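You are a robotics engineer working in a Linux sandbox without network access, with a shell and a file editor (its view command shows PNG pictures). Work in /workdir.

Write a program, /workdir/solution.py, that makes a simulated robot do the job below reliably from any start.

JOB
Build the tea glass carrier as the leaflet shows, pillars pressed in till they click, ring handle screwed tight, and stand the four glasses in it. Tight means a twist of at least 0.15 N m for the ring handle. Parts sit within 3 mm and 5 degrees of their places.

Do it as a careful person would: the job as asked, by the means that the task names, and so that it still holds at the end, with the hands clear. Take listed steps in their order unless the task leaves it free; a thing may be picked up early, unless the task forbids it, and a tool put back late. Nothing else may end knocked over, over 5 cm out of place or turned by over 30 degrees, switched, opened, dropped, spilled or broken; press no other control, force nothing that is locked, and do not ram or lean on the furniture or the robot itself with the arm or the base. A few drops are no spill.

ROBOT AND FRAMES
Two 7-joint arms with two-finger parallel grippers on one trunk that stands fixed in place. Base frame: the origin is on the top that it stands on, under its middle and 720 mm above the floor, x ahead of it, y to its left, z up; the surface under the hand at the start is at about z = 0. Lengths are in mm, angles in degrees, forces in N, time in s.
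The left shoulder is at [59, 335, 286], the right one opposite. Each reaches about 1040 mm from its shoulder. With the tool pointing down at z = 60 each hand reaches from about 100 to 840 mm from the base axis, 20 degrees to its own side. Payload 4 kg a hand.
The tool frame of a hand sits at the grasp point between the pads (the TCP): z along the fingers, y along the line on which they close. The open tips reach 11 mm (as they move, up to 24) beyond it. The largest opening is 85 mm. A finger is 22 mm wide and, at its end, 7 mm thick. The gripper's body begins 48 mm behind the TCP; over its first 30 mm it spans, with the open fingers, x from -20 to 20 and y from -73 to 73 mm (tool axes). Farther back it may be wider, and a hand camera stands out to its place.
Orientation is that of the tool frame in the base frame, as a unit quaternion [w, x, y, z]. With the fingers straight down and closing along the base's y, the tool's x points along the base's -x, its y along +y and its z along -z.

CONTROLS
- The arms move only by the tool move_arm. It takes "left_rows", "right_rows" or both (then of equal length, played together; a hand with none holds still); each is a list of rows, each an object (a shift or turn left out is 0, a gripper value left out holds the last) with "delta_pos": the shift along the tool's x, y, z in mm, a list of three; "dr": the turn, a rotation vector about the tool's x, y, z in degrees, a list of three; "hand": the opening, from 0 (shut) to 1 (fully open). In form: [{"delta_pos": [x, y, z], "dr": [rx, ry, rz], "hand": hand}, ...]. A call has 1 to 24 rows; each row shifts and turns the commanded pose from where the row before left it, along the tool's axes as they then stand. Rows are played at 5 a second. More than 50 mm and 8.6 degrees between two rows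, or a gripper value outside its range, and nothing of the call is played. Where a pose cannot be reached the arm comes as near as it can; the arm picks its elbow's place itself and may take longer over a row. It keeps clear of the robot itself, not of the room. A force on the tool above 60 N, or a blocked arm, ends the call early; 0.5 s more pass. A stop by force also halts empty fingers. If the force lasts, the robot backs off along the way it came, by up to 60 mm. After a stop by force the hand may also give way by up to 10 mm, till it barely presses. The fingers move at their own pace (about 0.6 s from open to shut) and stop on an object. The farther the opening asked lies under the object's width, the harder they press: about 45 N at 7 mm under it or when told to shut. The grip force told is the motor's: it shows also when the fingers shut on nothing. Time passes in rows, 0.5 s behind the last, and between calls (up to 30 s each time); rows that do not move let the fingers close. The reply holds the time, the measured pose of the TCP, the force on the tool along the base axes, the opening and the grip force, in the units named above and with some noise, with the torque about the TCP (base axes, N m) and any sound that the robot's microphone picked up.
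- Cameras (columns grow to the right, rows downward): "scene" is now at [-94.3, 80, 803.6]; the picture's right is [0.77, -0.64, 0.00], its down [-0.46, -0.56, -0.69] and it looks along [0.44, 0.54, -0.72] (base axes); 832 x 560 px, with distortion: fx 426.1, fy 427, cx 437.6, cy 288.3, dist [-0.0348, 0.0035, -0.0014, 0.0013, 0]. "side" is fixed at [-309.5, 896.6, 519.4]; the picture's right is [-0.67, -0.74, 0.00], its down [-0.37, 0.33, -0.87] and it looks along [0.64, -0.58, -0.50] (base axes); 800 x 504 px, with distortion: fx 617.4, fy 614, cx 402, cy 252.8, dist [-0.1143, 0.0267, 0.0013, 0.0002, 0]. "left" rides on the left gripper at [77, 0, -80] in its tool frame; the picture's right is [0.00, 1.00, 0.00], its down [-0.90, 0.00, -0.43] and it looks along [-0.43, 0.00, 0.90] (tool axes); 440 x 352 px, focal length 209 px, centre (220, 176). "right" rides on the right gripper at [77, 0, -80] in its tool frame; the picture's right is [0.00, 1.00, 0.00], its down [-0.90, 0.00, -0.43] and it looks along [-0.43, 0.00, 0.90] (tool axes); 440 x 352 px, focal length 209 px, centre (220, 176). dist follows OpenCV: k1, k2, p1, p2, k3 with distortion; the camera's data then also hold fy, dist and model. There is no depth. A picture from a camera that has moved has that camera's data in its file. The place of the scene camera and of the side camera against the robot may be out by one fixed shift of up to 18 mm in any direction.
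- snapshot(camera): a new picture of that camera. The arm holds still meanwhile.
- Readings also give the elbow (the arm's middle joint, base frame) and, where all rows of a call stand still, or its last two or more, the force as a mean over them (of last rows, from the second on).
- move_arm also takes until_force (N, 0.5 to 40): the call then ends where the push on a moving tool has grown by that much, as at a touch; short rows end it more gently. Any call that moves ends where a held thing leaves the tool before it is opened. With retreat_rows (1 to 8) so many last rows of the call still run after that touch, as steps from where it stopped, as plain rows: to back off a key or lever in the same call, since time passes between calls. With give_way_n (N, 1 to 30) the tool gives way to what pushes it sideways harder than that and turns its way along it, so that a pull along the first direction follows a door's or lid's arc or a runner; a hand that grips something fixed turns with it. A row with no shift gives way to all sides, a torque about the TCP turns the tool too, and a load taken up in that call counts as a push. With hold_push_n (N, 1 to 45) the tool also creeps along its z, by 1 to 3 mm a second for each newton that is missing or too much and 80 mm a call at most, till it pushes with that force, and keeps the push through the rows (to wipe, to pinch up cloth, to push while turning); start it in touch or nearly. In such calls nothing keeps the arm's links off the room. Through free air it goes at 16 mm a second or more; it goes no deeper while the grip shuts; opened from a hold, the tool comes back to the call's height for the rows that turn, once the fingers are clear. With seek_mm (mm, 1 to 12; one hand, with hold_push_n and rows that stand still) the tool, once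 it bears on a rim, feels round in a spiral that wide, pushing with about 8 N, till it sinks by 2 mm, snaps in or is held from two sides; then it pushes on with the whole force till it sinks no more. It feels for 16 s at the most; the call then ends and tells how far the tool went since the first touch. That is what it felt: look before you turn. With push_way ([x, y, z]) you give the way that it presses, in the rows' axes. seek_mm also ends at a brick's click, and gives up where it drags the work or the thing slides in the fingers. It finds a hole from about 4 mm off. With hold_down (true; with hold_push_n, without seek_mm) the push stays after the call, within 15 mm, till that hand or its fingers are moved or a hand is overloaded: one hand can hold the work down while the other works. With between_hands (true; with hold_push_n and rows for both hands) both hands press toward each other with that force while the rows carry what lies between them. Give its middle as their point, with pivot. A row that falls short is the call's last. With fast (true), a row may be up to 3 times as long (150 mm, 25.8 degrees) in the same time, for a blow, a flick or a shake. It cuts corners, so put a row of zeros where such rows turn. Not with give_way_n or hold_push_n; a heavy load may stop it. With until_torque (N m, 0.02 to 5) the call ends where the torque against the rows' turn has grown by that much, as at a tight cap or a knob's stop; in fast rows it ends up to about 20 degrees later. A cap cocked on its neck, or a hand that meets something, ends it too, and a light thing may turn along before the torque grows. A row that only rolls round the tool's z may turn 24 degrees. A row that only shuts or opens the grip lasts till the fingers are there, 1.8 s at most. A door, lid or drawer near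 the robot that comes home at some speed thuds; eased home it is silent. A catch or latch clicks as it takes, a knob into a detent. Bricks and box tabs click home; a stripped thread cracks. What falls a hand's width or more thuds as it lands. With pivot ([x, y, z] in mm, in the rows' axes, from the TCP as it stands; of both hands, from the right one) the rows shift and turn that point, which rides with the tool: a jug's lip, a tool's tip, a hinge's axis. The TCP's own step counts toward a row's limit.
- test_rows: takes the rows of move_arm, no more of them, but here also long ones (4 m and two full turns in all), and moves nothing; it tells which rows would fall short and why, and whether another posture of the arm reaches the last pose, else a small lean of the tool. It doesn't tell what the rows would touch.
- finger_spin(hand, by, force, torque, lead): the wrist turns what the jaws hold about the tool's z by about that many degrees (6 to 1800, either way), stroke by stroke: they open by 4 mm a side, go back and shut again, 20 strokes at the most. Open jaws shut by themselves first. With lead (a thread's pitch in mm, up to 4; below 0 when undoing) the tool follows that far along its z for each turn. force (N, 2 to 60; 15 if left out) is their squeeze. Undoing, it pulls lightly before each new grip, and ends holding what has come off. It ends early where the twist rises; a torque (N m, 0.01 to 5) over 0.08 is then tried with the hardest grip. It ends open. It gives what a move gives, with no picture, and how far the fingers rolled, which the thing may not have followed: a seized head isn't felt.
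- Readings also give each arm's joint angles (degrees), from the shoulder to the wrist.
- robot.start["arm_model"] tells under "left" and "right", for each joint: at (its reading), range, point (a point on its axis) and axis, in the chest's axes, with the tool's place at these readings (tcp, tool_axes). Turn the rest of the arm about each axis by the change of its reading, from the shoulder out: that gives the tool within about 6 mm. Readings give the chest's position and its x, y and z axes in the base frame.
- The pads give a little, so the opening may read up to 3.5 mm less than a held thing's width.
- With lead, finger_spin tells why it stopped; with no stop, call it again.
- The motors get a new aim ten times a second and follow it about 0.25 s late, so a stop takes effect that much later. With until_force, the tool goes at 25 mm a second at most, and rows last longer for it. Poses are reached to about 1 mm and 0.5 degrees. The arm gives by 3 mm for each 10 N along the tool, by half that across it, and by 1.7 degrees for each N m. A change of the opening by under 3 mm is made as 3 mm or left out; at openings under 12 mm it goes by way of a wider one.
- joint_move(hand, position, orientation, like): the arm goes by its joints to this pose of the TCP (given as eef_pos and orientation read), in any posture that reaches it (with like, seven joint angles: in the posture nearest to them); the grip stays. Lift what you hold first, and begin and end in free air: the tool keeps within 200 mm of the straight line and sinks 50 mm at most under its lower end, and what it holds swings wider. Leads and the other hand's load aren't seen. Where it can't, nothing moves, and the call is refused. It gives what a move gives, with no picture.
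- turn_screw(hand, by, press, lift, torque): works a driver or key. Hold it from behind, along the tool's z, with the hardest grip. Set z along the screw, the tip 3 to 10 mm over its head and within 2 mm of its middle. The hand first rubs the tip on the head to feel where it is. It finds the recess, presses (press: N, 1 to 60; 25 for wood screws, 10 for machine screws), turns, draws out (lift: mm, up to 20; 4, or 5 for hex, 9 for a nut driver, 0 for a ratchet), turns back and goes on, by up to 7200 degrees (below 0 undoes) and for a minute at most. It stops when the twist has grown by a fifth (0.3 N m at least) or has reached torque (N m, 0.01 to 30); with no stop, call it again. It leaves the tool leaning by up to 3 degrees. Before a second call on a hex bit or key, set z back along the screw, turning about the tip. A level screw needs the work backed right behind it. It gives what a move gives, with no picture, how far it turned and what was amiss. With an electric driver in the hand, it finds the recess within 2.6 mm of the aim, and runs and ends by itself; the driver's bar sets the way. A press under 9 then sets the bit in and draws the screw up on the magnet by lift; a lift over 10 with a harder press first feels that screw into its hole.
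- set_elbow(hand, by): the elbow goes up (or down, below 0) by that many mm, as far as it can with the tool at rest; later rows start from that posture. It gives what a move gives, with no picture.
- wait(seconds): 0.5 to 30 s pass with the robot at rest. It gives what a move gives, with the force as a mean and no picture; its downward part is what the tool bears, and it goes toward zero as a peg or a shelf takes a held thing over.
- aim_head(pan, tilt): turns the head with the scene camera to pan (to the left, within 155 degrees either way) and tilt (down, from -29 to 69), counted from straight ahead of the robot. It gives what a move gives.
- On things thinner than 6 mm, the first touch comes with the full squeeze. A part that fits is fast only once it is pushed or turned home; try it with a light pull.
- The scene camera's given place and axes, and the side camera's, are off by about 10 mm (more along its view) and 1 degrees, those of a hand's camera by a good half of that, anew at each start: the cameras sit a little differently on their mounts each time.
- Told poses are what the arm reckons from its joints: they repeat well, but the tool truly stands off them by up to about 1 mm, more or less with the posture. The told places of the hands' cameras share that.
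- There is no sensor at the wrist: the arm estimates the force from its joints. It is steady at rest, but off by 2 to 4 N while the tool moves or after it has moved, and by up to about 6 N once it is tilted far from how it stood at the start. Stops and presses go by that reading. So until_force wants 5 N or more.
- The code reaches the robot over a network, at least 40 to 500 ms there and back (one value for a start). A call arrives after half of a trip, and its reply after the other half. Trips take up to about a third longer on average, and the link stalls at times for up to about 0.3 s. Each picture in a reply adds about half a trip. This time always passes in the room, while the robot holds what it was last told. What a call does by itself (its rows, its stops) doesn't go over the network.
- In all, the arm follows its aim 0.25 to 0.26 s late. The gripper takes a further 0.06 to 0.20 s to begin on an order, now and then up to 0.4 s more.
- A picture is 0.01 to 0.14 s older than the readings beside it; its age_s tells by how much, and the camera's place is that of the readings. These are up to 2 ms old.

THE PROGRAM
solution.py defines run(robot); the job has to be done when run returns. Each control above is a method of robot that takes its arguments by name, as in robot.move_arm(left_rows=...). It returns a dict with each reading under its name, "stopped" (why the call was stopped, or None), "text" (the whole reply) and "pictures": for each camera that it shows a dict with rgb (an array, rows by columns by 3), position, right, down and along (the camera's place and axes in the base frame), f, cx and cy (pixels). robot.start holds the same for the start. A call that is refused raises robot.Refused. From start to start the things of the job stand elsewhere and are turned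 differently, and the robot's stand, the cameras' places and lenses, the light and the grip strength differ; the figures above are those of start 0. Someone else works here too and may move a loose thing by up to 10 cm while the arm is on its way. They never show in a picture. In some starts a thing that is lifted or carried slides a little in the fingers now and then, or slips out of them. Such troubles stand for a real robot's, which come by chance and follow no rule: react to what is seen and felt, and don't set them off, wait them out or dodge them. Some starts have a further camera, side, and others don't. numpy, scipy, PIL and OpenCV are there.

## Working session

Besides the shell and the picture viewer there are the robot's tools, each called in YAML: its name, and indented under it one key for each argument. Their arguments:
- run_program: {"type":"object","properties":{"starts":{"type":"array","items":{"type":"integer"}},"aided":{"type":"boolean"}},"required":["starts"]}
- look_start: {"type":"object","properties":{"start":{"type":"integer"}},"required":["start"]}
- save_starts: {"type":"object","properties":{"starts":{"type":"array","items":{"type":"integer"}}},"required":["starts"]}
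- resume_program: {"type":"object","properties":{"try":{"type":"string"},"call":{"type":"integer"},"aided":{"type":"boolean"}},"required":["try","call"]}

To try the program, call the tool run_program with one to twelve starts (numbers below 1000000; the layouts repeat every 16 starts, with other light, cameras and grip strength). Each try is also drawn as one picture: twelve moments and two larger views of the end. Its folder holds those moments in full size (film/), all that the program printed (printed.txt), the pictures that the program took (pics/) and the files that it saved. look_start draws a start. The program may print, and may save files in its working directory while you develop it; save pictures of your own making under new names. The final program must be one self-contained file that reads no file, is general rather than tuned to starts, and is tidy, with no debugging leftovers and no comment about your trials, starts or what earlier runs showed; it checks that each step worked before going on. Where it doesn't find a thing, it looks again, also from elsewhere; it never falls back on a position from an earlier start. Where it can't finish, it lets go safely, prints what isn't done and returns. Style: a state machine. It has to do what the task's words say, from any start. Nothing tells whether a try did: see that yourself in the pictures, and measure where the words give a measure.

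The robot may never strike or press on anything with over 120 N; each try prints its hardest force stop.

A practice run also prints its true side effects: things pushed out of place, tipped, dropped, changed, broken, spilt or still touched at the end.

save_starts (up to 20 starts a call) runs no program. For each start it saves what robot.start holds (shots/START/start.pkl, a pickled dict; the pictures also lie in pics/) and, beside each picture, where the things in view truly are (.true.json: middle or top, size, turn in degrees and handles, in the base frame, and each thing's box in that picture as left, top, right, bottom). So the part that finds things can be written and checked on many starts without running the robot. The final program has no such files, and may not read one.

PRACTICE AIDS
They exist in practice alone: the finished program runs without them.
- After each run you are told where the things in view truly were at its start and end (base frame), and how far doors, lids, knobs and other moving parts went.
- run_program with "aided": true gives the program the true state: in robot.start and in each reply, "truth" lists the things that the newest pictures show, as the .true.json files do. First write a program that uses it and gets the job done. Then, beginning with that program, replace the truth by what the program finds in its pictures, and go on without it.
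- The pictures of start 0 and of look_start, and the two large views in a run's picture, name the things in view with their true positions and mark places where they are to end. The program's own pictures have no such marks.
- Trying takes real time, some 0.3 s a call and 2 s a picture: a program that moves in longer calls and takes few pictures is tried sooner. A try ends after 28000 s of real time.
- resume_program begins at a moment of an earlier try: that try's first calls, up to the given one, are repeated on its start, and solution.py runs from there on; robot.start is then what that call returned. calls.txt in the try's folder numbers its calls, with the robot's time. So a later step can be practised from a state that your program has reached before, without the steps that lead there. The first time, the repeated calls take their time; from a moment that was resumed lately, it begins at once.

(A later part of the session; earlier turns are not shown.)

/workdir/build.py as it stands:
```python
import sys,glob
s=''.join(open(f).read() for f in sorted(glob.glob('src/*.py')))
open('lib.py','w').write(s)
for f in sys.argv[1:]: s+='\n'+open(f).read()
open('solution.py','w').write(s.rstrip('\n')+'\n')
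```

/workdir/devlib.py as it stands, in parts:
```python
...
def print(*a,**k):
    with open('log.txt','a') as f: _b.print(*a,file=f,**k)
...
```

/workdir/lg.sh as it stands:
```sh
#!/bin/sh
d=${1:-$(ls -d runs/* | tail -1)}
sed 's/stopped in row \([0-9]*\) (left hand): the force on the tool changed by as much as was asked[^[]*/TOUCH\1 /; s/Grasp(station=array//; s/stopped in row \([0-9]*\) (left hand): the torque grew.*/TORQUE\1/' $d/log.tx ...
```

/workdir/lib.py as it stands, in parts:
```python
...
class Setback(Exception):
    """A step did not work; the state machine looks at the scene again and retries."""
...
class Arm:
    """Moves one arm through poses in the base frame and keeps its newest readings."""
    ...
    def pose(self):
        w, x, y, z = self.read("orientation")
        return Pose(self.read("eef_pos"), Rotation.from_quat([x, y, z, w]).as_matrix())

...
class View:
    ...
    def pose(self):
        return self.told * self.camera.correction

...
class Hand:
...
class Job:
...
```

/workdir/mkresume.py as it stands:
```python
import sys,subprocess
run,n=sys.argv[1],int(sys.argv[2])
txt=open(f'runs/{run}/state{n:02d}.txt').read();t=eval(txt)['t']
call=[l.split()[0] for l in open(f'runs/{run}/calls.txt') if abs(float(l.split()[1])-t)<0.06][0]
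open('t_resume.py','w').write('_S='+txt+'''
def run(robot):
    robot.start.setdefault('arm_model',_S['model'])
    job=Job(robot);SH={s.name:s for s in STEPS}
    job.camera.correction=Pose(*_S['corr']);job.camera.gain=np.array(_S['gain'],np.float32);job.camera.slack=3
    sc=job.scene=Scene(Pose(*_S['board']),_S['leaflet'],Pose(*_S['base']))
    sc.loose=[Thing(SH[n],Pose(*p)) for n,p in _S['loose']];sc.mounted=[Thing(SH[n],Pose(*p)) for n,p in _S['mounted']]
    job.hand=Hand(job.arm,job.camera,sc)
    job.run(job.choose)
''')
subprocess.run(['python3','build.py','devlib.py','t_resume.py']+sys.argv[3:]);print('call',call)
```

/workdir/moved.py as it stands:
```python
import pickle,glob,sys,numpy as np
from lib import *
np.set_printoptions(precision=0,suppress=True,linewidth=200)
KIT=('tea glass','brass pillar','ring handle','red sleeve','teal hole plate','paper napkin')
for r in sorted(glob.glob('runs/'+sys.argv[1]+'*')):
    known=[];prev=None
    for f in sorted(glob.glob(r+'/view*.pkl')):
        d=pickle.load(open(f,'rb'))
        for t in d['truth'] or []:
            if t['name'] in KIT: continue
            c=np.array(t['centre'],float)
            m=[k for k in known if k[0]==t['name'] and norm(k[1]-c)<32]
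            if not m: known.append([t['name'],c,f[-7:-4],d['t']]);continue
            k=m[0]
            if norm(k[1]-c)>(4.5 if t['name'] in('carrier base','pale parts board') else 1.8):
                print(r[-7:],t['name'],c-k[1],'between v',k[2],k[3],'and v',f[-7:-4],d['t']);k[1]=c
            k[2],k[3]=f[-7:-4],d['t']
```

```bash
cd /workdir && ./lg.sh runs/021_start73 | grep -a -E "ring|Setback|cost|plan|built|Not done|UNW" | head -40; for r in 017_start63 018_start64 018_start72 017_start49; do echo "#### $r"; ./lg.sh runs/$r | grep -a -B7 -A22 "left the tool" | grep -a -v -E "true-est|^base|^seated|^board|^elbow" | cut -c1-140 | head -90; done
```

```text
refit ring handle [510.91   7.7   10.51] d [-0.26 -1.79 -0.59] tilt 98.3 sup 0.79 n 230 score 0.60
STAND cost 100.0
LAY cost 5.691385117177865
plan LAY ([ -0.,  -0., -26.]), width=26, depth=10, yaw=180, lean=20, bank=21)
refit ring handle [510.82   7.58  10.18] d [-0.09 -0.13 -0.52] tilt 98.2 sup 0.77 n 309 score 0.61
refit ring handle [510.88   7.56  10.14] d [ 0.06 -0.02 -0.46] tilt 98.6 sup 0.78 n 387 score 0.69
held ring handle [14.89  0.   33.78] [ 0.48  0.1   0.14 -0.01  0.01  0.  ] 0.93 [ 0.49  0.14  0.7   0.01 -0.2   0.03] 0.95 n 57 24.8
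refit ring handle [345.82  49.    18.9 ] d [-2.37  0.84  0.77] tilt 103.7 sup 0.89 n 228 score 0.68
STAND cost 1.4443399389824632
plan STAND ([0. , 0. , 6.5]), width=45, depth=8, yaw=180, lean=-40, bank=0)
refit ring handle [345.9   49.03  18.79] d [ 0.08  0.02 -0.11] tilt 102.9 sup 0.88 n 302 score 0.76
refit ring handle [345.91  49.05  18.7 ] d [ 0.01  0.03 -0.09] tilt 103.0 sup 0.90 n 370 score 0.76
held ring handle [ 0.4   0.   21.06] [ 0.2  -0.03  0.07 -0.   -0.02  0.01] 0.29 [ 1.36 -0.67  0.11  0.03  0.42  0.05] 0.75 n 59 43.2
refit ring handle [347.72  35.34  38.98] d [-0.64  0.68  0.  ] tilt 0.0 sup 0.86 n 35 score 0.73
MOUNT cost 1.0335622641232705
plan MOUNT ([ -0.,  -0., -22.]), width=26, depth=5.5, yaw=90, lean=0, bank=0)
refit ring handle [347.91  34.79  38.98] d [ 0.19 -0.55 -0.  ] tilt 0.0 sup 0.94 n 78 score 0.75
refit ring handle [348.04  34.62  38.98] d [ 0.13 -0.18 -0.  ] tilt 0.0 sup 0.96 n 122 score 0.74
held ring handle [-0.26  0.   -2.88] [ 0.05 -0.16  0.03 -0.06  0.01 -0.03] 0.45 [ 1.41 -0.23  0.11 -0.04  0.59 -0.1 ] 0.97 n 30 25.6
held ring handle [ 1.14 -0.23 -2.78] [ 0.03 -0.1   0.01 -0.02  0.   -0.04] 0.97 [ 0.7  -0.16 -0.44 -0.01 -0.65 -0.08] 0.97 n 30 25.6
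seated? ring handle 1 [ 0.56 -0.65 -0.38] tilt 0.5 score 0.64
MOUNT cost 1.3467515160331947
MOUNT cost 1.152819558293396
plan MOUNT ([ 0.,  0., 32.]), width=54, depth=12, yaw=60, lean=10, bank=0)
MOUNT cost 1.159382925474774
MOUNT cost 1.1051560029636405
plan MOUNT ([ 0.,  0., 32.]), width=54, depth=12, yaw=90, lean=-10, bank=0)
MOUNT cost 1.183845728420199
MOUNT cost 1.0724671493442126
plan MOUNT ([ 0.,  0., 32.]), width=54, depth=12, yaw=75, lean=-10, bank=0)
MOUNT cost 3.0894623675428488
plan MOUNT ([ 0.,  0., 32.]), width=54, depth=12, yaw=165, lean=-30, bank=0)
seated? ring handle 4 [ 0.12 -0.27 -0.48] tilt 0.1 score 0.64
The carrier is built and the four glasses stand in it.
#### 017_start63
plan MOUNT ([ 0.,  0., 12.]), width=14, depth=10.5, yaw=0, lean=0)
refit pillar [272.11  51.95  40.5 ] d [0.18 0.27 0.  ] tilt 0.0 sup 0.87 n 70 score 0.76
gripped 14.0 34.8 [-0.1  0.3  0. ] [ 0.09  0.45 -0.  ]
== mount 177.2
goal (array([428.77, 288.41,  48.55]), 45)
HEARD 180.4 : thud
stopped in row 5 (left hand): the held thing left the tool; the commanded
Setback: the move was stopped (stopped in row 5 (left hand): the held thing left the tool; the commanded pose is now the measured one).
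== recover 180.4
== survey 185.7
plate [249.17 224.64  26.4 ] 0.3 0.98 [249.17 224.64  25.  ]
   plate [249.17 224.64  25.  ] 0 1.0
   pillar [315.53 114.23  37.51] 0 0.69
   pillar [217.95  51.66  40.5 ] 0 0.47
   sleeve [499.74 112.63  34.01] 0 0.57
   ring handle [484.33  19.69  12.38] 89 0.55
   glass [299.25 379.5   51.5 ] 0 0.67
   glass [420.92 385.89  51.51] 0 0.66
   glass [506.3  340.27  51.5 ] 0 0.61
   glass [627.31 -25.18  42.5 ] 0 0.36
== fetch 242.6
refit pillar [315.1  114.52  37.51] d [-0.43  0.29 -0.  ] tilt 0.0 sup 0.93 n 29 score 0.75
--
MOUNT cost 1.2184379406646906
plan MOUNT ([ 0.,  0., 32.]), width=54, depth=12, yaw=210, lean=-10)
refit glass [508.72 338.46  51.5 ] d [ 0.01 -0.24 -0.  ] tilt 0.0 sup 0.90 n 101 score 0.69
gripped 53.6 34.7 [0.4 0.8 2.1] [-0.32 -0.22  0.13]
== mount 805.7
goal (array([389.52, 259.4 ,  71.72]), 93)
Setback: the move was stopped (stopped in row 4 (left hand): the held thing left the tool; the commanded pose is now the measured one).
== recover 811.8
== survey 817.1
   glass [629.72 -26.5   42.5 ] 0 0.39
   glass [129.07 405.33  23.74] 84 0.53
== fetch 874.6
refit glass [626.59 -22.16  42.5 ] d [-3.13  4.34 -0.  ] tilt 0.0 sup 0.06 n 54 score -0.07
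Setback: the glass is not where it was.
== recover 908.4
== survey 913.5
#### 018_start64
refit ring handle [397.55 287.16  18.54] d [0.07 0.16 0.24] tilt 102.2 sup 0.88 n 303 score 0.62
refit ring handle [397.69 287.18  18.75] d [0.14 0.02 0.21] tilt 102.4 sup 0.85 n 381 score 0.63
gripped 43.1 28.1 [1.3 0.7 0.6] [ 0.41 -0.29  0.17]
== put_down 469.1
goal (array([440.25, 257.7 ,  39.01]), 60)
Setback: the move was stopped (stopped in row 3 (left hand): the held thing left the tool; the commanded pose is now the measured one).
== recover 471.4
== survey 477.9
UNWIND [ 70.3 -14.7 127.2 129.  -33.6  48.1  81.9]
UNWOUND [12.1 -0.6 29.9 88.4  0.2 92.2  1.3] [361.5 424.9 409.2]
UNWIND [106.9 -47.1 128.8  81.7   4.5  84.7  84.8]
UNWOUND [ 1.1 -0.2 18.9 88.1  0.  92.2  1.1] [361.5 425.1 408.9]
   ring handle [375.87 283.16  17.72] 103 0.62
   glass [384.03 579.91  51.5 ] 0 0.72
   glass [309.42 604.67  51.51] 0 0.61
   glass [552.05 561.    42.96] 44 0.52
   glass [107.55 594.89  23.7 ] 84 0.48
== fetch 570.2
refit ring handle [375.83 282.91  18.39] d [-0.04 -0.25  0.67] tilt 103.6 sup 0.95 n 218 score 0.75
STAND cost 100.0
--
refit ring handle [439.78 257.61  38.98] d [ 0.29  0.13 -0.  ] tilt 0.0 sup 0.97 n 94 score 0.76
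refit ring handle [440.02 257.51  38.98] d [ 0.24 -0.1  -0.  ] tilt 0.0 sup 0.96 n 139 score 0.73
gripped 25.5 31.5 [ 0.7 -0.3 -0.2] [ 0.18 -0.01  0.32]
== mount 774.6
goal (array([428.56, 424.51, 157.09]), -136)
Setback: the move was stopped (stopped in row 5 (left hand): the held thing left the tool; the commanded pose is now the measured one).
== recover 776.9
== survey 783.4
   ring handle [414.06 211.45  13.46] 113 0.61
   glass [385.2  579.83  51.5 ] 0 0.71
   glass [308.87 606.22  51.5 ] 0 0.64
   glass [551.77 560.9   43.95] 43 0.54
   glass [107.36 594.46  24.56] 84 0.49
== fetch 850.4
refit ring handle [415.1  211.29  15.18] d [ 1.03 -0.16  1.73] tilt 114.4 sup 0.86 n 230 score 0.62
STAND cost 100.0
LAY cost 2.870305261691378
plan LAY ([ -0.,  -0., -26.]), width=26, depth=10, yaw=180, lean=0, bank=14)
refit ring handle [414.83 211.17  15.02] d [-0.26 -0.11 -0.16] tilt 114.5 sup 0.82 n 307 score 0.63
refit ring handle [414.56 211.29  14.18] d [-0.27  0.11 -0.84] tilt 114.3 sup 0.80 n 386 score 0.66
--
STAND cost 3.8533670207632853
plan STAND ([0. , 0. , 6.5]), width=45, depth=8, yaw=180, lean=-40, bank=0)
refit ring handle [437.7  259.78  18.53] d [-0.19  0.14 -0.33] tilt 103.3 sup 0.89 n 301 score 0.76
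refit ring handle [437.7  259.87  18.11] d [-0.01  0.08 -0.42] tilt 103.4 sup 0.90 n 369 score 0.74
gripped 43.1 28.8 [ 0.3 -1.  -0.9] [-0.23  0.06 -0.13]
Setback: the move was stopped (stopped in row 4 (left hand): the held thing left the tool; the commanded pose is now the measured one).
== recover 1010.5
== survey 1017.0
   ring handle [436.58 255.46  18.37] 103 0.61
   glass [385.31 579.83  51.51] 0 0.65
   glass [308.71 605.89  51.51] 0 0.63
   glass [551.58 561.17  43.77] 43 0.52
   glass [107.79 594.73  24.96] 86 0.46
== fetch 1102.6
refit ring handle [437.48 255.73  18.63] d [0.9  0.27 0.27] tilt 103.5 sup 0.92 n 229 score 0.56
STAND cost 5.274331891556781
plan STAND ([0. , 0. , 6.5]), width=45, depth=8, yaw=180, lean=-40, bank=0)
refit ring handle [437.05 255.7   17.87] d [-0.43 -0.03 -0.76] tilt 103.6 sup 0.87 n 301 score 0.76
refit ring handle [436.81 255.84  17.65] d [-0.24  0.14 -0.22] tilt 103.6 sup 0.82 n 369 score 0.72
#### 018_start72
refit ring handle [394.62  57.89  38.98] d [-0.25 -0.11 -0.  ] tilt 0.0 sup 0.96 n 80 score 0.75
refit ring handle [394.57  57.71  38.97] d [-0.05 -0.18 -0.  ] tilt 0.0 sup 0.98 n 127 score 0.76
gripped 25.7 32.1 [-0.6 -0.3  0.7] [ 0.43 -0.51  0.03]
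== mount 504.2
goal (array([428.59, 224.02, 157.06]), -165)
Setback: the move was stopped (stopped in row 5 (left hand): the held thing left the tool; the commanded pose is now the measured one).
== recover 506.3
== survey 513.2
UNWIND [135.7 -39.6 119.7  90.8  23.7  92.8  99.3]
UNWOUND [39.5  0.2 20.8 87.6 -0.1 92.1  1.4] [362.2 224.6 409.1]
   ring handle [394.96  54.7   39.  ] 0 0.59
   glass [291.84 363.49  51.5 ] 0 0.7
   glass [383.28 395.46  51.51] 0 0.66
   glass [499.78 360.98  51.5 ] 0 0.6
   glass [209.83 406.26  51.51] 0 0.51
== fetch 598.8
UNWIND [131.5 -44.5 136.3  71.1   8.2  88.6  68.9]
UNWOUND [22.6  0.8  3.9 87.  -0.2 92.3  1.3] [362.9 225.3 408.9]
refit ring handle [394.79  54.45  39.  ] d [-0.16 -0.26 -0.  ] tilt 0.0 sup 0.94 n 36 score 0.74
MOUNT cost 1.0764441988213922
#### 017_start49
refit ring handle [380.83  71.24  38.98] d [-0.1   0.19  0.  ] tilt 0.0 sup 0.97 n 35 score 0.74
MOUNT cost 0.9543530312085988
plan MOUNT ([ -0.,  -0., -22.]), width=26, depth=5.5, yaw=90, lean=0)
refit ring handle [380.77  70.93  38.97] d [-0.06 -0.31 -0.  ] tilt 0.0 sup 0.97 n 80 score 0.76
gripped 25.5 35.8 [ 3.  -0.6  0.2] [ 0.03 -0.13  0.13]
Setback: the move was stopped (stopped in row 4 (left hand): the held thing left the tool; the commanded pose is now the measured one).
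== recover 461.1
== survey 466.8
   ring handle [381.52  70.96  39.  ] 0 0.6
   glass [298.42 381.08  51.51] 0 0.68
   glass [383.35 380.79  51.5 ] 0 0.68
   glass [469.21 380.11  51.51] 0 0.58
   glass [183.37 400.39  51.51] 0 0.44
== fetch 519.4
refit ring handle [381.23  70.25  39.  ] d [-0.29 -0.7  -0.  ] tilt 0.0 sup 0.86 n 59 score 0.51
MOUNT cost 0.8795948036893425
plan MOUNT ([ -0.,  -0., -22.]), width=26, depth=5.5, yaw=90, lean=0)
refit ring handle [381.59  70.08  39.  ] d [ 0.36 -0.17 -0.  ] tilt 0.0 sup 0.93 n 103 score 0.73
gripped 25.5 36.1 [-0.8  0.5 -1.2] [-0.29  0.22  0.1 ]
== mount 542.2
```

```bash
cd /workdir && python3 mkresume.py 018_start74 10
```

```text
call 529
```

resume_program:
  try: "018_start74"
  call: 529
  aided: true

```text
start 74: the program ran to its end; ended at 818 s after 129 calls; force stops 0; side effects: none; picture: runs/022_start74/film.png
truly, at the start (base frame, mm): teal hole plate middle [249.0, 225.0, 22.0], turned -90.0 degrees; red sleeve middle [500.0, 86.0, 34.0], turned -162.0 degrees; tea glass middle [125.0, 426.0, 23.0], turned 79.0 degrees; tea glass middle [299.0, 380.0, 52.0], turned -90.0 degrees; tea glass middle [403.0, 367.0, 52.0], turned -70.0 degrees; tea glass middle [480.0, 350.0, 52.0], turned 83.0 degrees; brass pillar middle [217.0, 107.0, 41.0], turned -90.0 degrees; brass pillar middle [217.0, 52.0, 41.0], turned -90.0 degrees; brass pillar middle [272.0, 107.0, 41.0], turned -90.0 degrees; brass pillar middle [272.0, 52.0, 41.0], turned -90.0 degrees; ring handle middle [401.0, 61.0, 18.0], turned 77.0 degrees; mug middle [383.0, 575.0, 124.0], turned -128.0 degrees; mug middle [314.0, 582.0, 124.0], turned -114.0 degrees; tea cup middle [473.0, 581.0, 116.0], turned -97.0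 degrees; tea cup middle [547.0, 573.0, 116.0], turned -92.0 degrees; serving tray middle [450.0, 650.0, 100.0], turned -90.0 degrees
truly, at the end (base frame, mm): teal hole plate middle [433.0, 223.0, 74.0], turned -89.0 degrees; red sleeve middle [433.0, 223.0, 102.0], turned -146.0 degrees; tea glass middle [393.0, 183.0, 72.0], turned -8.0 degrees; tea glass middle [474.0, 263.0, 72.0], turned -119.0 degrees; tea glass middle [475.0, 183.0, 72.0], turned -130.0 degrees; tea glass middle [392.0, 263.0, 72.0], turned 158.0 degrees; brass pillar middle [497.0, 224.0, 49.0], turned -59.0 degrees; brass pillar middle [369.0, 222.0, 49.0], turned -89.0 degrees; brass pillar middle [433.0, 159.0, 49.0], turned -74.0 degrees; brass pillar middle [432.0, 287.0, 49.0], turned -179.0 degrees; ring handle middle [433.0, 223.0, 157.0], turned -133.0 degrees; carrier base middle [433.0, 223.0, 73.0], turned -89.0 degrees; pale parts board middle [345.0, 224.0, 11.0], turned -90.0 degrees; glass carrier leaflet middle [662.0, 220.0, 133.0], turned -90.0 degrees; tea bag middle [382.0, -325.0, 4.0], turned 24.0 degrees; saucer middle [275.0, -270.0, 9.0], turned -90.0 degrees
```

```bash
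cd /workdir && ./lg.sh runs/022_start74 | grep -a -v -E "true-est|^base|^board"
```

```text
== fetch 662.2
elbow 146 620.0 [-0.21  0.59 -0.7 ] [  23.7   36.6   73.7  136.3  -21.2   53.9 -171.8]
refit glass [123.97 425.59  22.73] d [0.65 0.04 0.33] tilt 84.4 sup 0.80 n 254 score 0.51
STAND cost 100.0
LAY cost 6.083226270250764
plan LAY ([0., 0., 0.]), width=48, depth=14, yaw=0, lean=10, bank=28)
refit glass [124.09 425.6   22.86] d [ 0.12  0.02 -1.16] tilt 84.8 sup 0.79 n 330 score 0.51
refit glass [124.26 425.53  22.85] d [ 0.17 -0.08 -0.93] tilt 84.7 sup 0.79 n 399 score 0.57
gripped 48.0 27.0 [1.8 1.5 1.1] [-0.28 -0.51  0.82]
== put_down 699.6
goal (array([366.62,  71.74,  32.61]), -150)
UNWIND [ 80.6 -37.  155.6 142.4  13.1  33.1  80.1]
UNWOUND [42.9  0.1 24.3 87.8 -0.2 92.   1.7] [362.2 224.5 409. ]
held glass [-1.03  0.   14.34] [ 0.24  0.01  0.08  0.01  0.14 -0.04] 0.56 [-0.49  0.22  4.98  0.07 -3.   -0.24] 0.61 n 69 47.7
lower [ 0.32 -0.18  5.64] [1.6 0.9 1.1] TOUCH6 []
== fetch 724.9
refit glass [360.34  78.02  30.57] d [-6.29  6.28 -2.05] tilt 82.5 sup 0.74 n 252 score 0.58
STAND cost 1.0026108834633374
plan STAND ([ 0.,  0., 14.]), width=50, depth=14, yaw=0, lean=30, bank=0)
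refit glass [359.48  78.97  30.67] d [-0.86  0.94  0.1 ] tilt 82.4 sup 0.76 n 337 score 0.40
refit glass [359.44  79.12  29.91] d [-0.04  0.15 -0.76] tilt 82.8 sup 0.76 n 421 score 0.47
gripped 50.5 28.7 [1.5 0.7 1.6] [-0.02  0.14  0.05]
== put_down 744.5
goal (array([378.48,  60.25,  51.48]), 60)
held glass [11.05 -0.   16.  ] [ 0.33 -0.01  0.24  0.01  0.08 -0.02] 0.47 [-1.76  0.07  2.07  0.02  3.02 -0.03] 0.78 n 65 50.5
held glass [ 9.29  0.07 18.07] [ 0.06 -0.    0.07 -0.01  0.04  0.01] 0.72 [-1.    0.01  0.76  0.    1.84 -0.  ] 0.82 n 66 50.5
lower [-0.01 -0.36  6.48] [1.1 1.1 1.9] TOUCH6 []
== fetch 758.9
refit glass [376.64  55.57  51.48] d [-1.84 -4.68 -0.  ] tilt 0.0 sup 1.00 n 57 score 0.74
MOUNT cost 1.0830240959909179
plan MOUNT ([ 0.,  0., 32.]), width=54, depth=12, yaw=15, lean=-10, bank=0)
refit glass [376.17  55.01  51.48] d [-0.47 -0.56 -0.  ] tilt 0.0 sup 0.96 n 120 score 0.71
refit glass [375.94  54.81  51.48] d [-0.23 -0.2  -0.  ] tilt 0.0 sup 0.93 n 189 score 0.68
gripped 53.6 23.3 [1.8 0.6 1.6] [ 0.15 -0.16  0.25]
== mount 778.5
goal (array([394.37, 182.22,  71.68]), 31)
held glass [ 5.71 -0.   40.45] [ 0.05  0.08  0.08 -0.01 -0.06  0.  ] 0.81 [-0.68  0.15  1.82 -0.07 -0.71  0.01] 0.91 n 53 53.3
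held glass [ 5.77  0.08 40.53] [ 0.07  0.07  0.06 -0.01 -0.07  0.  ] 0.81 [-0.42  0.2   1.61 -0.03 -0.14  0.01] 0.87 n 52 53.3
lower [-0.17  0.04  0.23] [ 1.  -0.2  1.5] TOUCH14 []
== check 795.5
seated? glass 1 [ 0.49  0.68 -1.09] tilt 1.0 score 0.63
rim 0.85
== inspect 798.1
seated? ring handle 4 [-0.91  0.05 -0.38] tilt 0.3 score 0.58
seated? glass 4 [0.72 0.15 0.19] tilt 1.0 score 0.54
rim 0.66
seated? glass 4 [-0.43 -0.17 -0.15] tilt 1.5 score 0.53
rim 0.81
seated? glass 4 [-0.17  0.29 -0.39] tilt 1.4 score 0.52
rim 0.91
seated? glass 4 [-0.31  0.73 -0.21] tilt 1.3 score 0.61
rim 0.93
== finish 815.6
The carrier is built and the four glasses stand in it.
```

```bash
cd /workdir && python3 moved.py 018 | head -30; cat > t_drop.py <<'EOF'
# ---- drop stress test
_DROP={}; _PEND=[None]
_tr=Hand.travel
def _tr2(self,goal,opening=None):
    _LAST['hand']=self
    if self.held and _DROP.get(self.held.shape.name):
        k=_DROP[self.held.shape.name].pop(0)
        if k: _PEND[0]=k
    try: return _tr(self,goal,opening)
    finally: _PEND[0]=None
Hand.travel=_tr2
_pl3=Arm.play
def _pl4(self,rows,**o):
    if _PEND[0] is not None and self.side=='left':
        k=_PEND[0]
        if k<len(rows):
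            _PEND[0]=None;w=self.opening
            rows=rows[:k+3];rows[k]=dict(rows[k],hand=min(1,(w+10)/85))
            _pl3(self,rows);print('DROPPED',_LAST['hand'].held.shape.name,self.pose.p)
            _pl3(self,[{'hand':max(0,(w-12)/85)}]);self.aim=self.pose
            raise Setback('dropped on purpose')
        _PEND[0]-=len(rows)
    return _pl3(self,rows,**o)
Arm.play=_pl4
_ch2=Job.choose
def _ch3(self):
    if len(self.scene.mounted)>=_STOP: return self.finish
    return _ch2(self)
_ch3.__name__='choose';Job.choose=_ch3
_STOP=6
def run(robot):
    rng=np.random.default_rng(int(np.asarray(robot.start['pictures']['left']['rgb']).sum())%100000)
    r=lambda:int(rng.integers(2,10))
    _DROP.update({'pillar':[0]*int(rng.integers(0,4))+[r()],'plate':[r()],'sleeve':[r()]});print(_DROP)
    Job(robot).run()
EOF
python3 build.py devlib.py t_drop.py
```

```text
start72 carrier base [ 4. -4.  0.] between v 096 841.8 and v 097 861.2
```

run_program:
  starts: [80,81,82,83,84,85,86,87]
  aided: true

```text
start 80: the program ran to its end; ended at 2018 s after 1389 calls; force stops 0; side effects: none; picture: runs/023_start80/film.png
truly, at the start (base frame, mm): teal hole plate middle [249.0, 425.0, 22.0], turned -90.0 degrees; red sleeve middle [504.0, 252.0, 34.0], turned 98.0 degrees; tea glass middle [107.0, 595.0, 23.0], turned 92.0 degrees; tea glass middle [309.0, 605.0, 52.0], turned 90.0 degrees; tea glass middle [384.0, 580.0, 52.0], turned -90.0 degrees; tea glass middle [551.0, 562.0, 44.0], turned -165.0 degrees; brass pillar middle [217.0, 307.0, 41.0], turned -90.0 degrees; brass pillar middle [217.0, 252.0, 41.0], turned -90.0 degrees; brass pillar middle [272.0, 307.0, 41.0], turned -90.0 degrees; brass pillar middle [272.0,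 252.0, 41.0], turned -90.0 degrees; ring handle middle [397.0, 287.0, 18.0], turned -47.0 degrees; milk jug middle [480.0, 0.0, 50.0], turned 60.0 degrees; sugar bowl lid middle [550.0, 125.0, 76.0], turned -90.0 degrees; teaspoon middle [380.0, 90.0, 7.0], turned 93.0 degrees; teaspoon middle [420.0, 90.0, 7.0], turned 86.0 degrees; mug middle [383.0, 775.0, 124.0], turned -128.0 degrees
truly, at the end (base frame, mm): teal hole plate middle [322.0, 427.0, 58.0], turned -89.0 degrees; red sleeve middle [504.0, 252.0, 34.0], turned 98.0 degrees; tea glass middle [107.0, 595.0, 23.0], turned 92.0 degrees; tea glass middle [309.0, 605.0, 52.0], turned 90.0 degrees; tea glass middle [384.0, 580.0, 52.0], turned -90.0 degrees; tea glass middle [551.0, 562.0, 44.0], turned -165.0 degrees; brass pillar middle [494.0, 425.0, 49.0], turned -76.0 degrees; brass pillar middle [366.0, 425.0, 49.0], turned 30.0 degrees; brass pillar middle [429.0, 489.0, 49.0], turned -45.0 degrees; brass pillar middle [430.0, 361.0, 49.0], turned -76.0 degrees; ring handle middle [397.0, 287.0, 18.0], turned -47.0 degrees; pale parts board middle [342.0, 425.0, 11.0], turned -90.0 degrees; carrier base middle [430.0, 425.0, 73.0], turned -90.0 degrees; mug middle [314.0, 782.0, 124.0], turned -114.0 degrees; tea bag middle [382.0, -125.0, 4.0], turned 24.0 degrees; mug middle [383.0, 775.0, 124.0], turned -128.0 degrees

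start 81: the program ran to its end; ended at 1879 s after 1514 calls; force stops 0; side effects: none; picture: runs/023_start81/film.png
truly, at the start (base frame, mm): teal hole plate middle [249.0, 225.0, 22.0], turned -90.0 degrees; red sleeve middle [538.0, 137.0, 25.0], turned -114.0 degrees; tea glass middle [185.0, 398.0, 52.0], turned -70.0 degrees; tea glass middle [299.0, 380.0, 52.0], turned -90.0 degrees; tea glass middle [384.0, 380.0, 52.0], turned -90.0 degrees; tea glass middle [469.0, 380.0, 52.0], turned -90.0 degrees; brass pillar middle [217.0, 107.0, 41.0], turned -90.0 degrees; brass pillar middle [217.0, 52.0, 41.0], turned -90.0 degrees; brass pillar middle [272.0, 107.0, 41.0], turned -90.0 degrees; brass pillar middle [272.0, 52.0, 41.0], turned -90.0 degrees; ring handle middle [514.0, 49.0, 13.0], turned -149.0 degrees; tea cup middle [473.0, 581.0, 116.0], turned -97.0 degrees; tea cup middle [547.0, 573.0, 116.0], turned -92.0 degrees; mug middle [383.0, 575.0, 124.0], turned -128.0 degrees; serving tray middle [450.0, 650.0, 100.0], turned -90.0 degrees; mug middle [314.0, 582.0, 124.0], turned -114.0 degrees
truly, at the end (base frame, mm): teal hole plate middle [306.0, 225.0, 52.0], turned -90.0 degrees; red sleeve middle [538.0, 137.0, 25.0], turned -114.0 degrees; tea glass middle [185.0, 398.0, 52.0], turned -70.0 degrees; tea glass middle [299.0, 380.0, 52.0], turned -90.0 degrees; tea glass middle [384.0, 380.0, 52.0], turned -90.0 degrees; tea glass middle [469.0, 380.0, 52.0], turned -90.0 degrees; brass pillar middle [493.0, 225.0, 49.0], turned -15.0 degrees; brass pillar middle [429.0, 289.0, 49.0], turned -60.0 degrees; brass pillar middle [429.0, 161.0, 49.0], turned -75.0 degrees; brass pillar middle [365.0, 225.0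, 49.0], turned -63.0 degrees; ring handle middle [514.0, 49.0, 13.0], turned -149.0 degrees; carrier base middle [429.0, 225.0, 73.0], turned -90.0 degrees; pale parts board middle [342.0, 225.0, 11.0], turned -90.0 degrees; glass carrier leaflet middle [665.0, 225.0, 133.0], turned -90.0 degrees; tea bag middle [382.0, -325.0, 4.0], turned 24.0 degrees; saucer middle [275.0, -270.0, 9.0], turned -90.0 degrees

start 82: the program ran to its end; ended at 2317 s after 1403 calls; force stops 0; side effects: none; picture: runs/023_start82/film.png
truly, at the start (base frame, mm): teal hole plate middle [249.0, 225.0, 22.0], turned -90.0 degrees; red sleeve middle [493.0, 107.0, 34.0], turned 129.0 degrees; tea glass middle [203.0, 349.0, 52.0], turned -14.0 degrees; tea glass middle [299.0, 380.0, 52.0], turned -90.0 degrees; tea glass middle [384.0, 380.0, 52.0], turned -90.0 degrees; tea glass middle [460.0, 354.0, 52.0], turned -84.0 degrees; brass pillar middle [217.0, 107.0, 41.0], turned -90.0 degrees; brass pillar middle [217.0, 52.0, 41.0], turned -90.0 degrees; brass pillar middle [272.0, 107.0, 41.0], turned -90.0 degrees; brass pillar middle [272.0, 52.0, 41.0], turned -90.0 degrees; ring handle middle [384.0, 33.0, 18.0], turned -167.0 degrees; mug middle [383.0, 575.0, 124.0], turned -128.0 degrees; mug middle [314.0, 582.0, 124.0], turned -114.0 degrees; tea cup middle [472.0, 581.0, 116.0], turned -97.0 degrees; tea cup middle [547.0, 574.0, 116.0], turned -92.0 degrees; sugar bowl lid middle [550.0, -75.0, 76.0], turned -90.0 degrees
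truly, at the end (base frame, mm): teal hole plate middle [318.0, 225.0, 57.0], turned -92.0 degrees; red sleeve middle [493.0, 107.0, 34.0], turned 129.0 degrees; tea glass middle [203.0, 349.0, 52.0], turned -14.0 degrees; tea glass middle [299.0, 380.0, 52.0], turned -90.0 degrees; tea glass middle [384.0, 380.0, 52.0], turned -90.0 degrees; tea glass middle [460.0, 354.0, 52.0], turned -84.0 degrees; brass pillar middle [429.0, 289.0, 49.0], turned -75.0 degrees; brass pillar middle [493.0, 225.0, 49.0], turned -50.0 degrees; brass pillar middle [429.0, 161.0, 49.0], turned -75.0 degrees; brass pillar middle [365.0, 225.0, 49.0], turned -75.0 degrees; ring handle middle [384.0, 33.0, 18.0], turned -167.0 degrees; pale parts board middle [342.0, 225.0, 11.0], turned -90.0 degrees; carrier base middle [429.0, 225.0, 73.0], turned -90.0 degrees; tea bag middle [382.0, -325.0, 4.0], turned 24.0 degrees; saucer middle [275.0, -270.0, 9.0], turned -90.0 degrees; milk jug middle [480.0, -200.0, 50.0], turned 60.0 degrees

start 83: the program ran to its end; ended at 1635 s after 973 calls; force stops 0; side effects: none; picture: runs/023_start83/film.png
truly, at the start (base frame, mm): teal hole plate middle [249.0, 175.0, 22.0], turned -90.0 degrees; red sleeve middle [537.0, 20.0, 11.0], turned -89.0 degrees; tea glass middle [206.0, 338.0, 52.0], turned -95.0 degrees; tea glass middle [299.0, 330.0, 52.0], turned -90.0 degrees; tea glass middle [429.0, 292.0, 52.0], turned -175.0 degrees; tea glass middle [546.0, 319.0, 43.0], turned 79.0 degrees; brass pillar middle [217.0, 57.0, 41.0], turned -90.0 degrees; brass pillar middle [217.0, 2.0, 41.0], turned -90.0 degrees; brass pillar middle [272.0, 57.0, 41.0], turned -90.0 degrees; brass pillar middle [272.0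, 2.0, 41.0], turned -90.0 degrees; ring handle middle [411.0, 0.0, 18.0], turned 146.0 degrees; mug middle [383.0, 525.0, 124.0], turned -128.0 degrees; tea cup middle [473.0, 531.0, 116.0], turned -97.0 degrees; tea cup middle [547.0, 523.0, 116.0], turned -92.0 degrees; mug middle [314.0, 532.0, 124.0], turned -114.0 degrees; serving tray middle [450.0, 600.0, 100.0], turned -90.0 degrees
truly, at the end (base frame, mm): teal hole plate middle [249.0, 175.0, 22.0], turned -90.0 degrees; red sleeve middle [537.0, 20.0, 11.0], turned -89.0 degrees; tea glass middle [206.0, 338.0, 52.0], turned -95.0 degrees; tea glass middle [299.0, 330.0, 52.0], turned -90.0 degrees; tea glass middle [416.0, 307.0, 52.0], turned -170.0 degrees; tea glass middle [550.0, 319.0, 42.0], turned 80.0 degrees; brass pillar middle [419.0, 215.0, 54.0], turned -134.0 degrees; brass pillar middle [511.0, 126.0, 59.0], turned -119.0 degrees; brass pillar middle [420.0, 125.0, 61.0], turned -119.0 degrees; brass pillar middle [467.0, 120.0, 16.0], turned -110.0 degrees; ring handle middle [411.0, 0.0, 18.0], turned 146.0 degrees; milk jug middle [480.0, -250.0, 50.0], turned 60.0 degrees; saucer middle [275.0, -320.0, 9.0], turned -90.0 degrees; tea bag middle [382.0, -375.0, 4.0], turned 24.0 degrees; tea bag middle [460.0, -375.0, 4.0], turned -70.0 degrees; saucer middle [275.0, -155.0, 9.0], turned -90.0 degrees

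start 84: the program ran to its end; ended at 1206 s after 873 calls; force stops 0; side effects: none; picture: runs/023_start84/film.png
truly, at the start (base frame, mm): teal hole plate middle [249.0, 225.0, 22.0], turned -90.0 degrees; red sleeve middle [373.0, 64.0, 34.0], turned -109.0 degrees; tea glass middle [193.0, 396.0, 52.0], turned 175.0 degrees; tea glass middle [299.0, 380.0, 52.0], turned -90.0 degrees; tea glass middle [401.0, 363.0, 52.0], turned 48.0 degrees; tea glass middle [549.0, 370.0, 43.0], turned -139.0 degrees; brass pillar middle [217.0, 107.0, 41.0], turned -90.0 degrees; brass pillar middle [217.0, 52.0, 41.0], turned -90.0 degrees; brass pillar middle [272.0, 107.0, 41.0], turned -90.0 degrees; brass pillar middle [272.0, 52.0, 41.0], turned -90.0 degrees; ring handle middle [490.0, 56.0, 18.0], turned -35.0 degrees; mug middle [383.0, 575.0, 124.0], turned -128.0 degrees; mug middle [314.0, 582.0, 124.0], turned -114.0 degrees; tea cup middle [473.0, 581.0, 116.0], turned -97.0 degrees; tea cup middle [547.0, 573.0, 116.0], turned -92.0 degrees; serving tray middle [450.0, 650.0, 100.0], turned -90.0 degrees
truly, at the end (base frame, mm): teal hole plate middle [249.0, 225.0, 22.0], turned -90.0 degrees; red sleeve middle [373.0, 64.0, 34.0], turned -109.0 degrees; tea glass middle [193.0, 396.0, 52.0], turned 175.0 degrees; tea glass middle [299.0, 380.0, 52.0], turned -90.0 degrees; tea glass middle [401.0, 363.0, 52.0], turned 48.0 degrees; tea glass middle [549.0, 370.0, 43.0], turned -139.0 degrees; brass pillar middle [365.0, 225.0, 49.0], turned -82.0 degrees; brass pillar middle [418.0, 320.0, 24.0], turned 117.0 degrees; brass pillar middle [429.0, 161.0, 49.0], turned -61.0 degrees; brass pillar middle [493.0, 225.0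, 49.0], turned -45.0 degrees; ring handle middle [490.0, 56.0, 18.0], turned -35.0 degrees; mug middle [383.0, 575.0, 124.0], turned -128.0 degrees; tea cup middle [473.0, 581.0, 116.0], turned -97.0 degrees; carrier base middle [429.0, 225.0, 73.0], turned -90.0 degrees; tea cup middle [547.0, 573.0, 116.0], turned -92.0 degrees; mug middle [314.0, 582.0, 124.0], turned -114.0 degrees

start 85: the program ran to its end; ended at 1900 s after 1360 calls; force stops 0; side effects: none; picture: runs/023_start85/film.png
truly, at the start (base frame, mm): teal hole plate middle [249.0, 225.0, 22.0], turned -90.0 degrees; red sleeve middle [487.0, 12.0, 34.0], turned 78.0 degrees; tea glass middle [198.0, 396.0, 52.0], turned 85.0 degrees; tea glass middle [306.0, 350.0, 52.0], turned -122.0 degrees; tea glass middle [384.0, 380.0, 52.0], turned -90.0 degrees; tea glass middle [494.0, 387.0, 52.0], turned 28.0 degrees; brass pillar middle [217.0, 107.0, 41.0], turned -90.0 degrees; brass pillar middle [217.0, 52.0, 41.0], turned -90.0 degrees; brass pillar middle [272.0, 107.0, 41.0], turned -90.0 degrees; brass pillar middle [272.0, 52.0, 41.0], turned -90.0 degrees; ring handle middle [366.0, 70.0, 18.0], turned -46.0 degrees; mug middle [383.0, 575.0, 124.0], turned -128.0 degrees; tea cup middle [473.0, 581.0, 116.0], turned -97.0 degrees; mug middle [314.0, 582.0, 124.0], turned -114.0 degrees; serving tray middle [450.0, 650.0, 100.0], turned -90.0 degrees; tea cup middle [547.0, 573.0, 116.0], turned -92.0 degrees
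truly, at the end (base frame, mm): teal hole plate middle [429.0, 225.0, 74.0], turned -90.0 degrees; red sleeve middle [481.0, -25.0, 11.0], turned -2.0 degrees; tea glass middle [198.0, 396.0, 52.0], turned 85.0 degrees; tea glass middle [306.0, 350.0, 52.0], turned -122.0 degrees; tea glass middle [384.0, 380.0, 52.0], turned -90.0 degrees; tea glass middle [494.0, 387.0, 52.0], turned 28.0 degrees; brass pillar middle [365.0, 225.0, 49.0], turned -90.0 degrees; brass pillar middle [493.0, 225.0, 49.0], turned -45.0 degrees; brass pillar middle [429.0, 161.0, 49.0], turned -75.0 degrees; brass pillar middle [429.0, 289.0, 49.0], turned 131.0 degrees; ring handle middle [366.0, 70.0, 18.0], turned -46.0 degrees; pale parts board middle [342.0, 225.0, 11.0], turned -90.0 degrees; carrier base middle [429.0, 225.0, 73.0], turned -90.0 degrees; tea bag middle [382.0, -325.0, 4.0], turned 24.0 degrees; saucer middle [275.0, -270.0, 9.0], turned -90.0 degrees; milk jug middle [480.0, -200.0, 50.0], turned 60.0 degrees

start 86: the program ran to its end; ended at 1691 s after 1339 calls; force stops 0; side effects: none; picture: runs/023_start86/film.png
truly, at the start (base frame, mm): teal hole plate middle [249.0, 275.0, 22.0], turned -90.0 degrees; red sleeve middle [534.0, 137.0, 25.0], turned -40.0 degrees; tea glass middle [206.0, 453.0, 52.0], turned 76.0 degrees; tea glass middle [299.0, 430.0, 52.0], turned -90.0 degrees; tea glass middle [384.0, 430.0, 52.0], turned -90.0 degrees; tea glass middle [458.0, 424.0, 52.0], turned -108.0 degrees; brass pillar middle [217.0, 157.0, 41.0], turned -90.0 degrees; brass pillar middle [217.0, 102.0, 41.0], turned -90.0 degrees; brass pillar middle [272.0, 157.0, 41.0], turned -90.0 degrees; brass pillar middle [272.0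, 102.0, 41.0], turned -90.0 degrees; ring handle middle [395.0, 81.0, 18.0], turned -28.0 degrees; mug middle [383.0, 625.0, 124.0], turned -128.0 degrees; mug middle [314.0, 632.0, 124.0], turned -114.0 degrees; tea cup middle [473.0, 631.0, 116.0], turned -97.0 degrees; tea cup middle [547.0, 623.0, 116.0], turned -92.0 degrees; serving tray middle [450.0, 700.0, 100.0], turned -90.0 degrees
truly, at the end (base frame, mm): teal hole plate middle [249.0, 275.0, 22.0], turned -90.0 degrees; red sleeve middle [534.0, 137.0, 25.0], turned -40.0 degrees; tea glass middle [206.0, 453.0, 52.0], turned 76.0 degrees; tea glass middle [299.0, 430.0, 52.0], turned -90.0 degrees; tea glass middle [384.0, 430.0, 52.0], turned -90.0 degrees; tea glass middle [458.0, 424.0, 52.0], turned -108.0 degrees; brass pillar middle [493.0, 275.0, 49.0], turned -58.0 degrees; brass pillar middle [365.0, 275.0, 49.0], turned -60.0 degrees; brass pillar middle [403.0, 169.0, 16.0], turned -121.0 degrees; brass pillar middle [429.0, 211.0, 49.0], turned -75.0 degrees; ring handle middle [396.0, 81.0, 18.0], turned -28.0 degrees; carrier base middle [429.0, 275.0, 73.0], turned -90.0 degrees; pale parts board middle [342.0, 275.0, 11.0], turned -90.0 degrees; tea bag middle [382.0, -275.0, 4.0], turned 24.0 degrees; saucer middle [275.0, -220.0, 9.0], turned -90.0 degrees; glass carrier leaflet middle [665.0, 275.0, 133.0], turned -90.0 degrees

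start 87: the program ran to its end; ended at 720 s after 575 calls; force stops 0; side effects: none; picture: runs/023_start87/film.png
truly, at the start (base frame, mm): teal hole plate middle [249.0, 225.0, 22.0], turned -90.0 degrees; red sleeve middle [506.0, 19.0, 34.0], turned -61.0 degrees; tea glass middle [190.0, 387.0, 52.0], turned 59.0 degrees; tea glass middle [273.0, 371.0, 52.0], turned 107.0 degrees; tea glass middle [384.0, 380.0, 52.0], turned -90.0 degrees; tea glass middle [469.0, 380.0, 52.0], turned -90.0 degrees; brass pillar middle [217.0, 107.0, 41.0], turned -90.0 degrees; brass pillar middle [217.0, 52.0, 41.0], turned -90.0 degrees; brass pillar middle [272.0, 107.0, 41.0], turned -90.0 degrees; brass pillar middle [272.0, 52.0, 41.0], turned -90.0 degrees; ring handle middle [393.0, 16.0, 16.0], turned 25.0 degrees; mug middle [383.0, 575.0, 124.0], turned -128.0 degrees; tea cup middle [473.0, 581.0, 116.0], turned -97.0 degrees; mug middle [314.0, 582.0, 124.0], turned -114.0 degrees; tea cup middle [547.0, 573.0, 116.0], turned -92.0 degrees; serving tray middle [450.0, 650.0, 100.0], turned -90.0 degrees
truly, at the end (base frame, mm): teal hole plate middle [429.0, 224.0, 74.0], turned -90.0 degrees; red sleeve middle [429.0, 224.0, 102.0], turned -52.0 degrees; tea glass middle [190.0, 387.0, 52.0], turned 59.0 degrees; tea glass middle [273.0, 371.0, 52.0], turned 107.0 degrees; tea glass middle [384.0, 380.0, 52.0], turned -90.0 degrees; tea glass middle [469.0, 380.0, 52.0], turned -90.0 degrees; brass pillar middle [429.0, 161.0, 49.0], turned -75.0 degrees; brass pillar middle [365.0, 224.0, 49.0], turned -75.0 degrees; brass pillar middle [493.0, 225.0, 49.0], turned 31.0 degrees; brass pillar middle [429.0, 289.0, 49.0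], turned -44.0 degrees; ring handle middle [393.0, 16.0, 16.0], turned 25.0 degrees; carrier base middle [429.0, 225.0, 73.0], turned -90.0 degrees; glass carrier leaflet middle [655.0, 216.0, 133.0], turned -90.0 degrees; pale parts board middle [342.0, 225.0, 11.0], turned -90.0 degrees; tea bag middle [382.0, -325.0, 4.0], turned 24.0 degrees; saucer middle [275.0, -270.0, 9.0], turned -90.0 degrees
```

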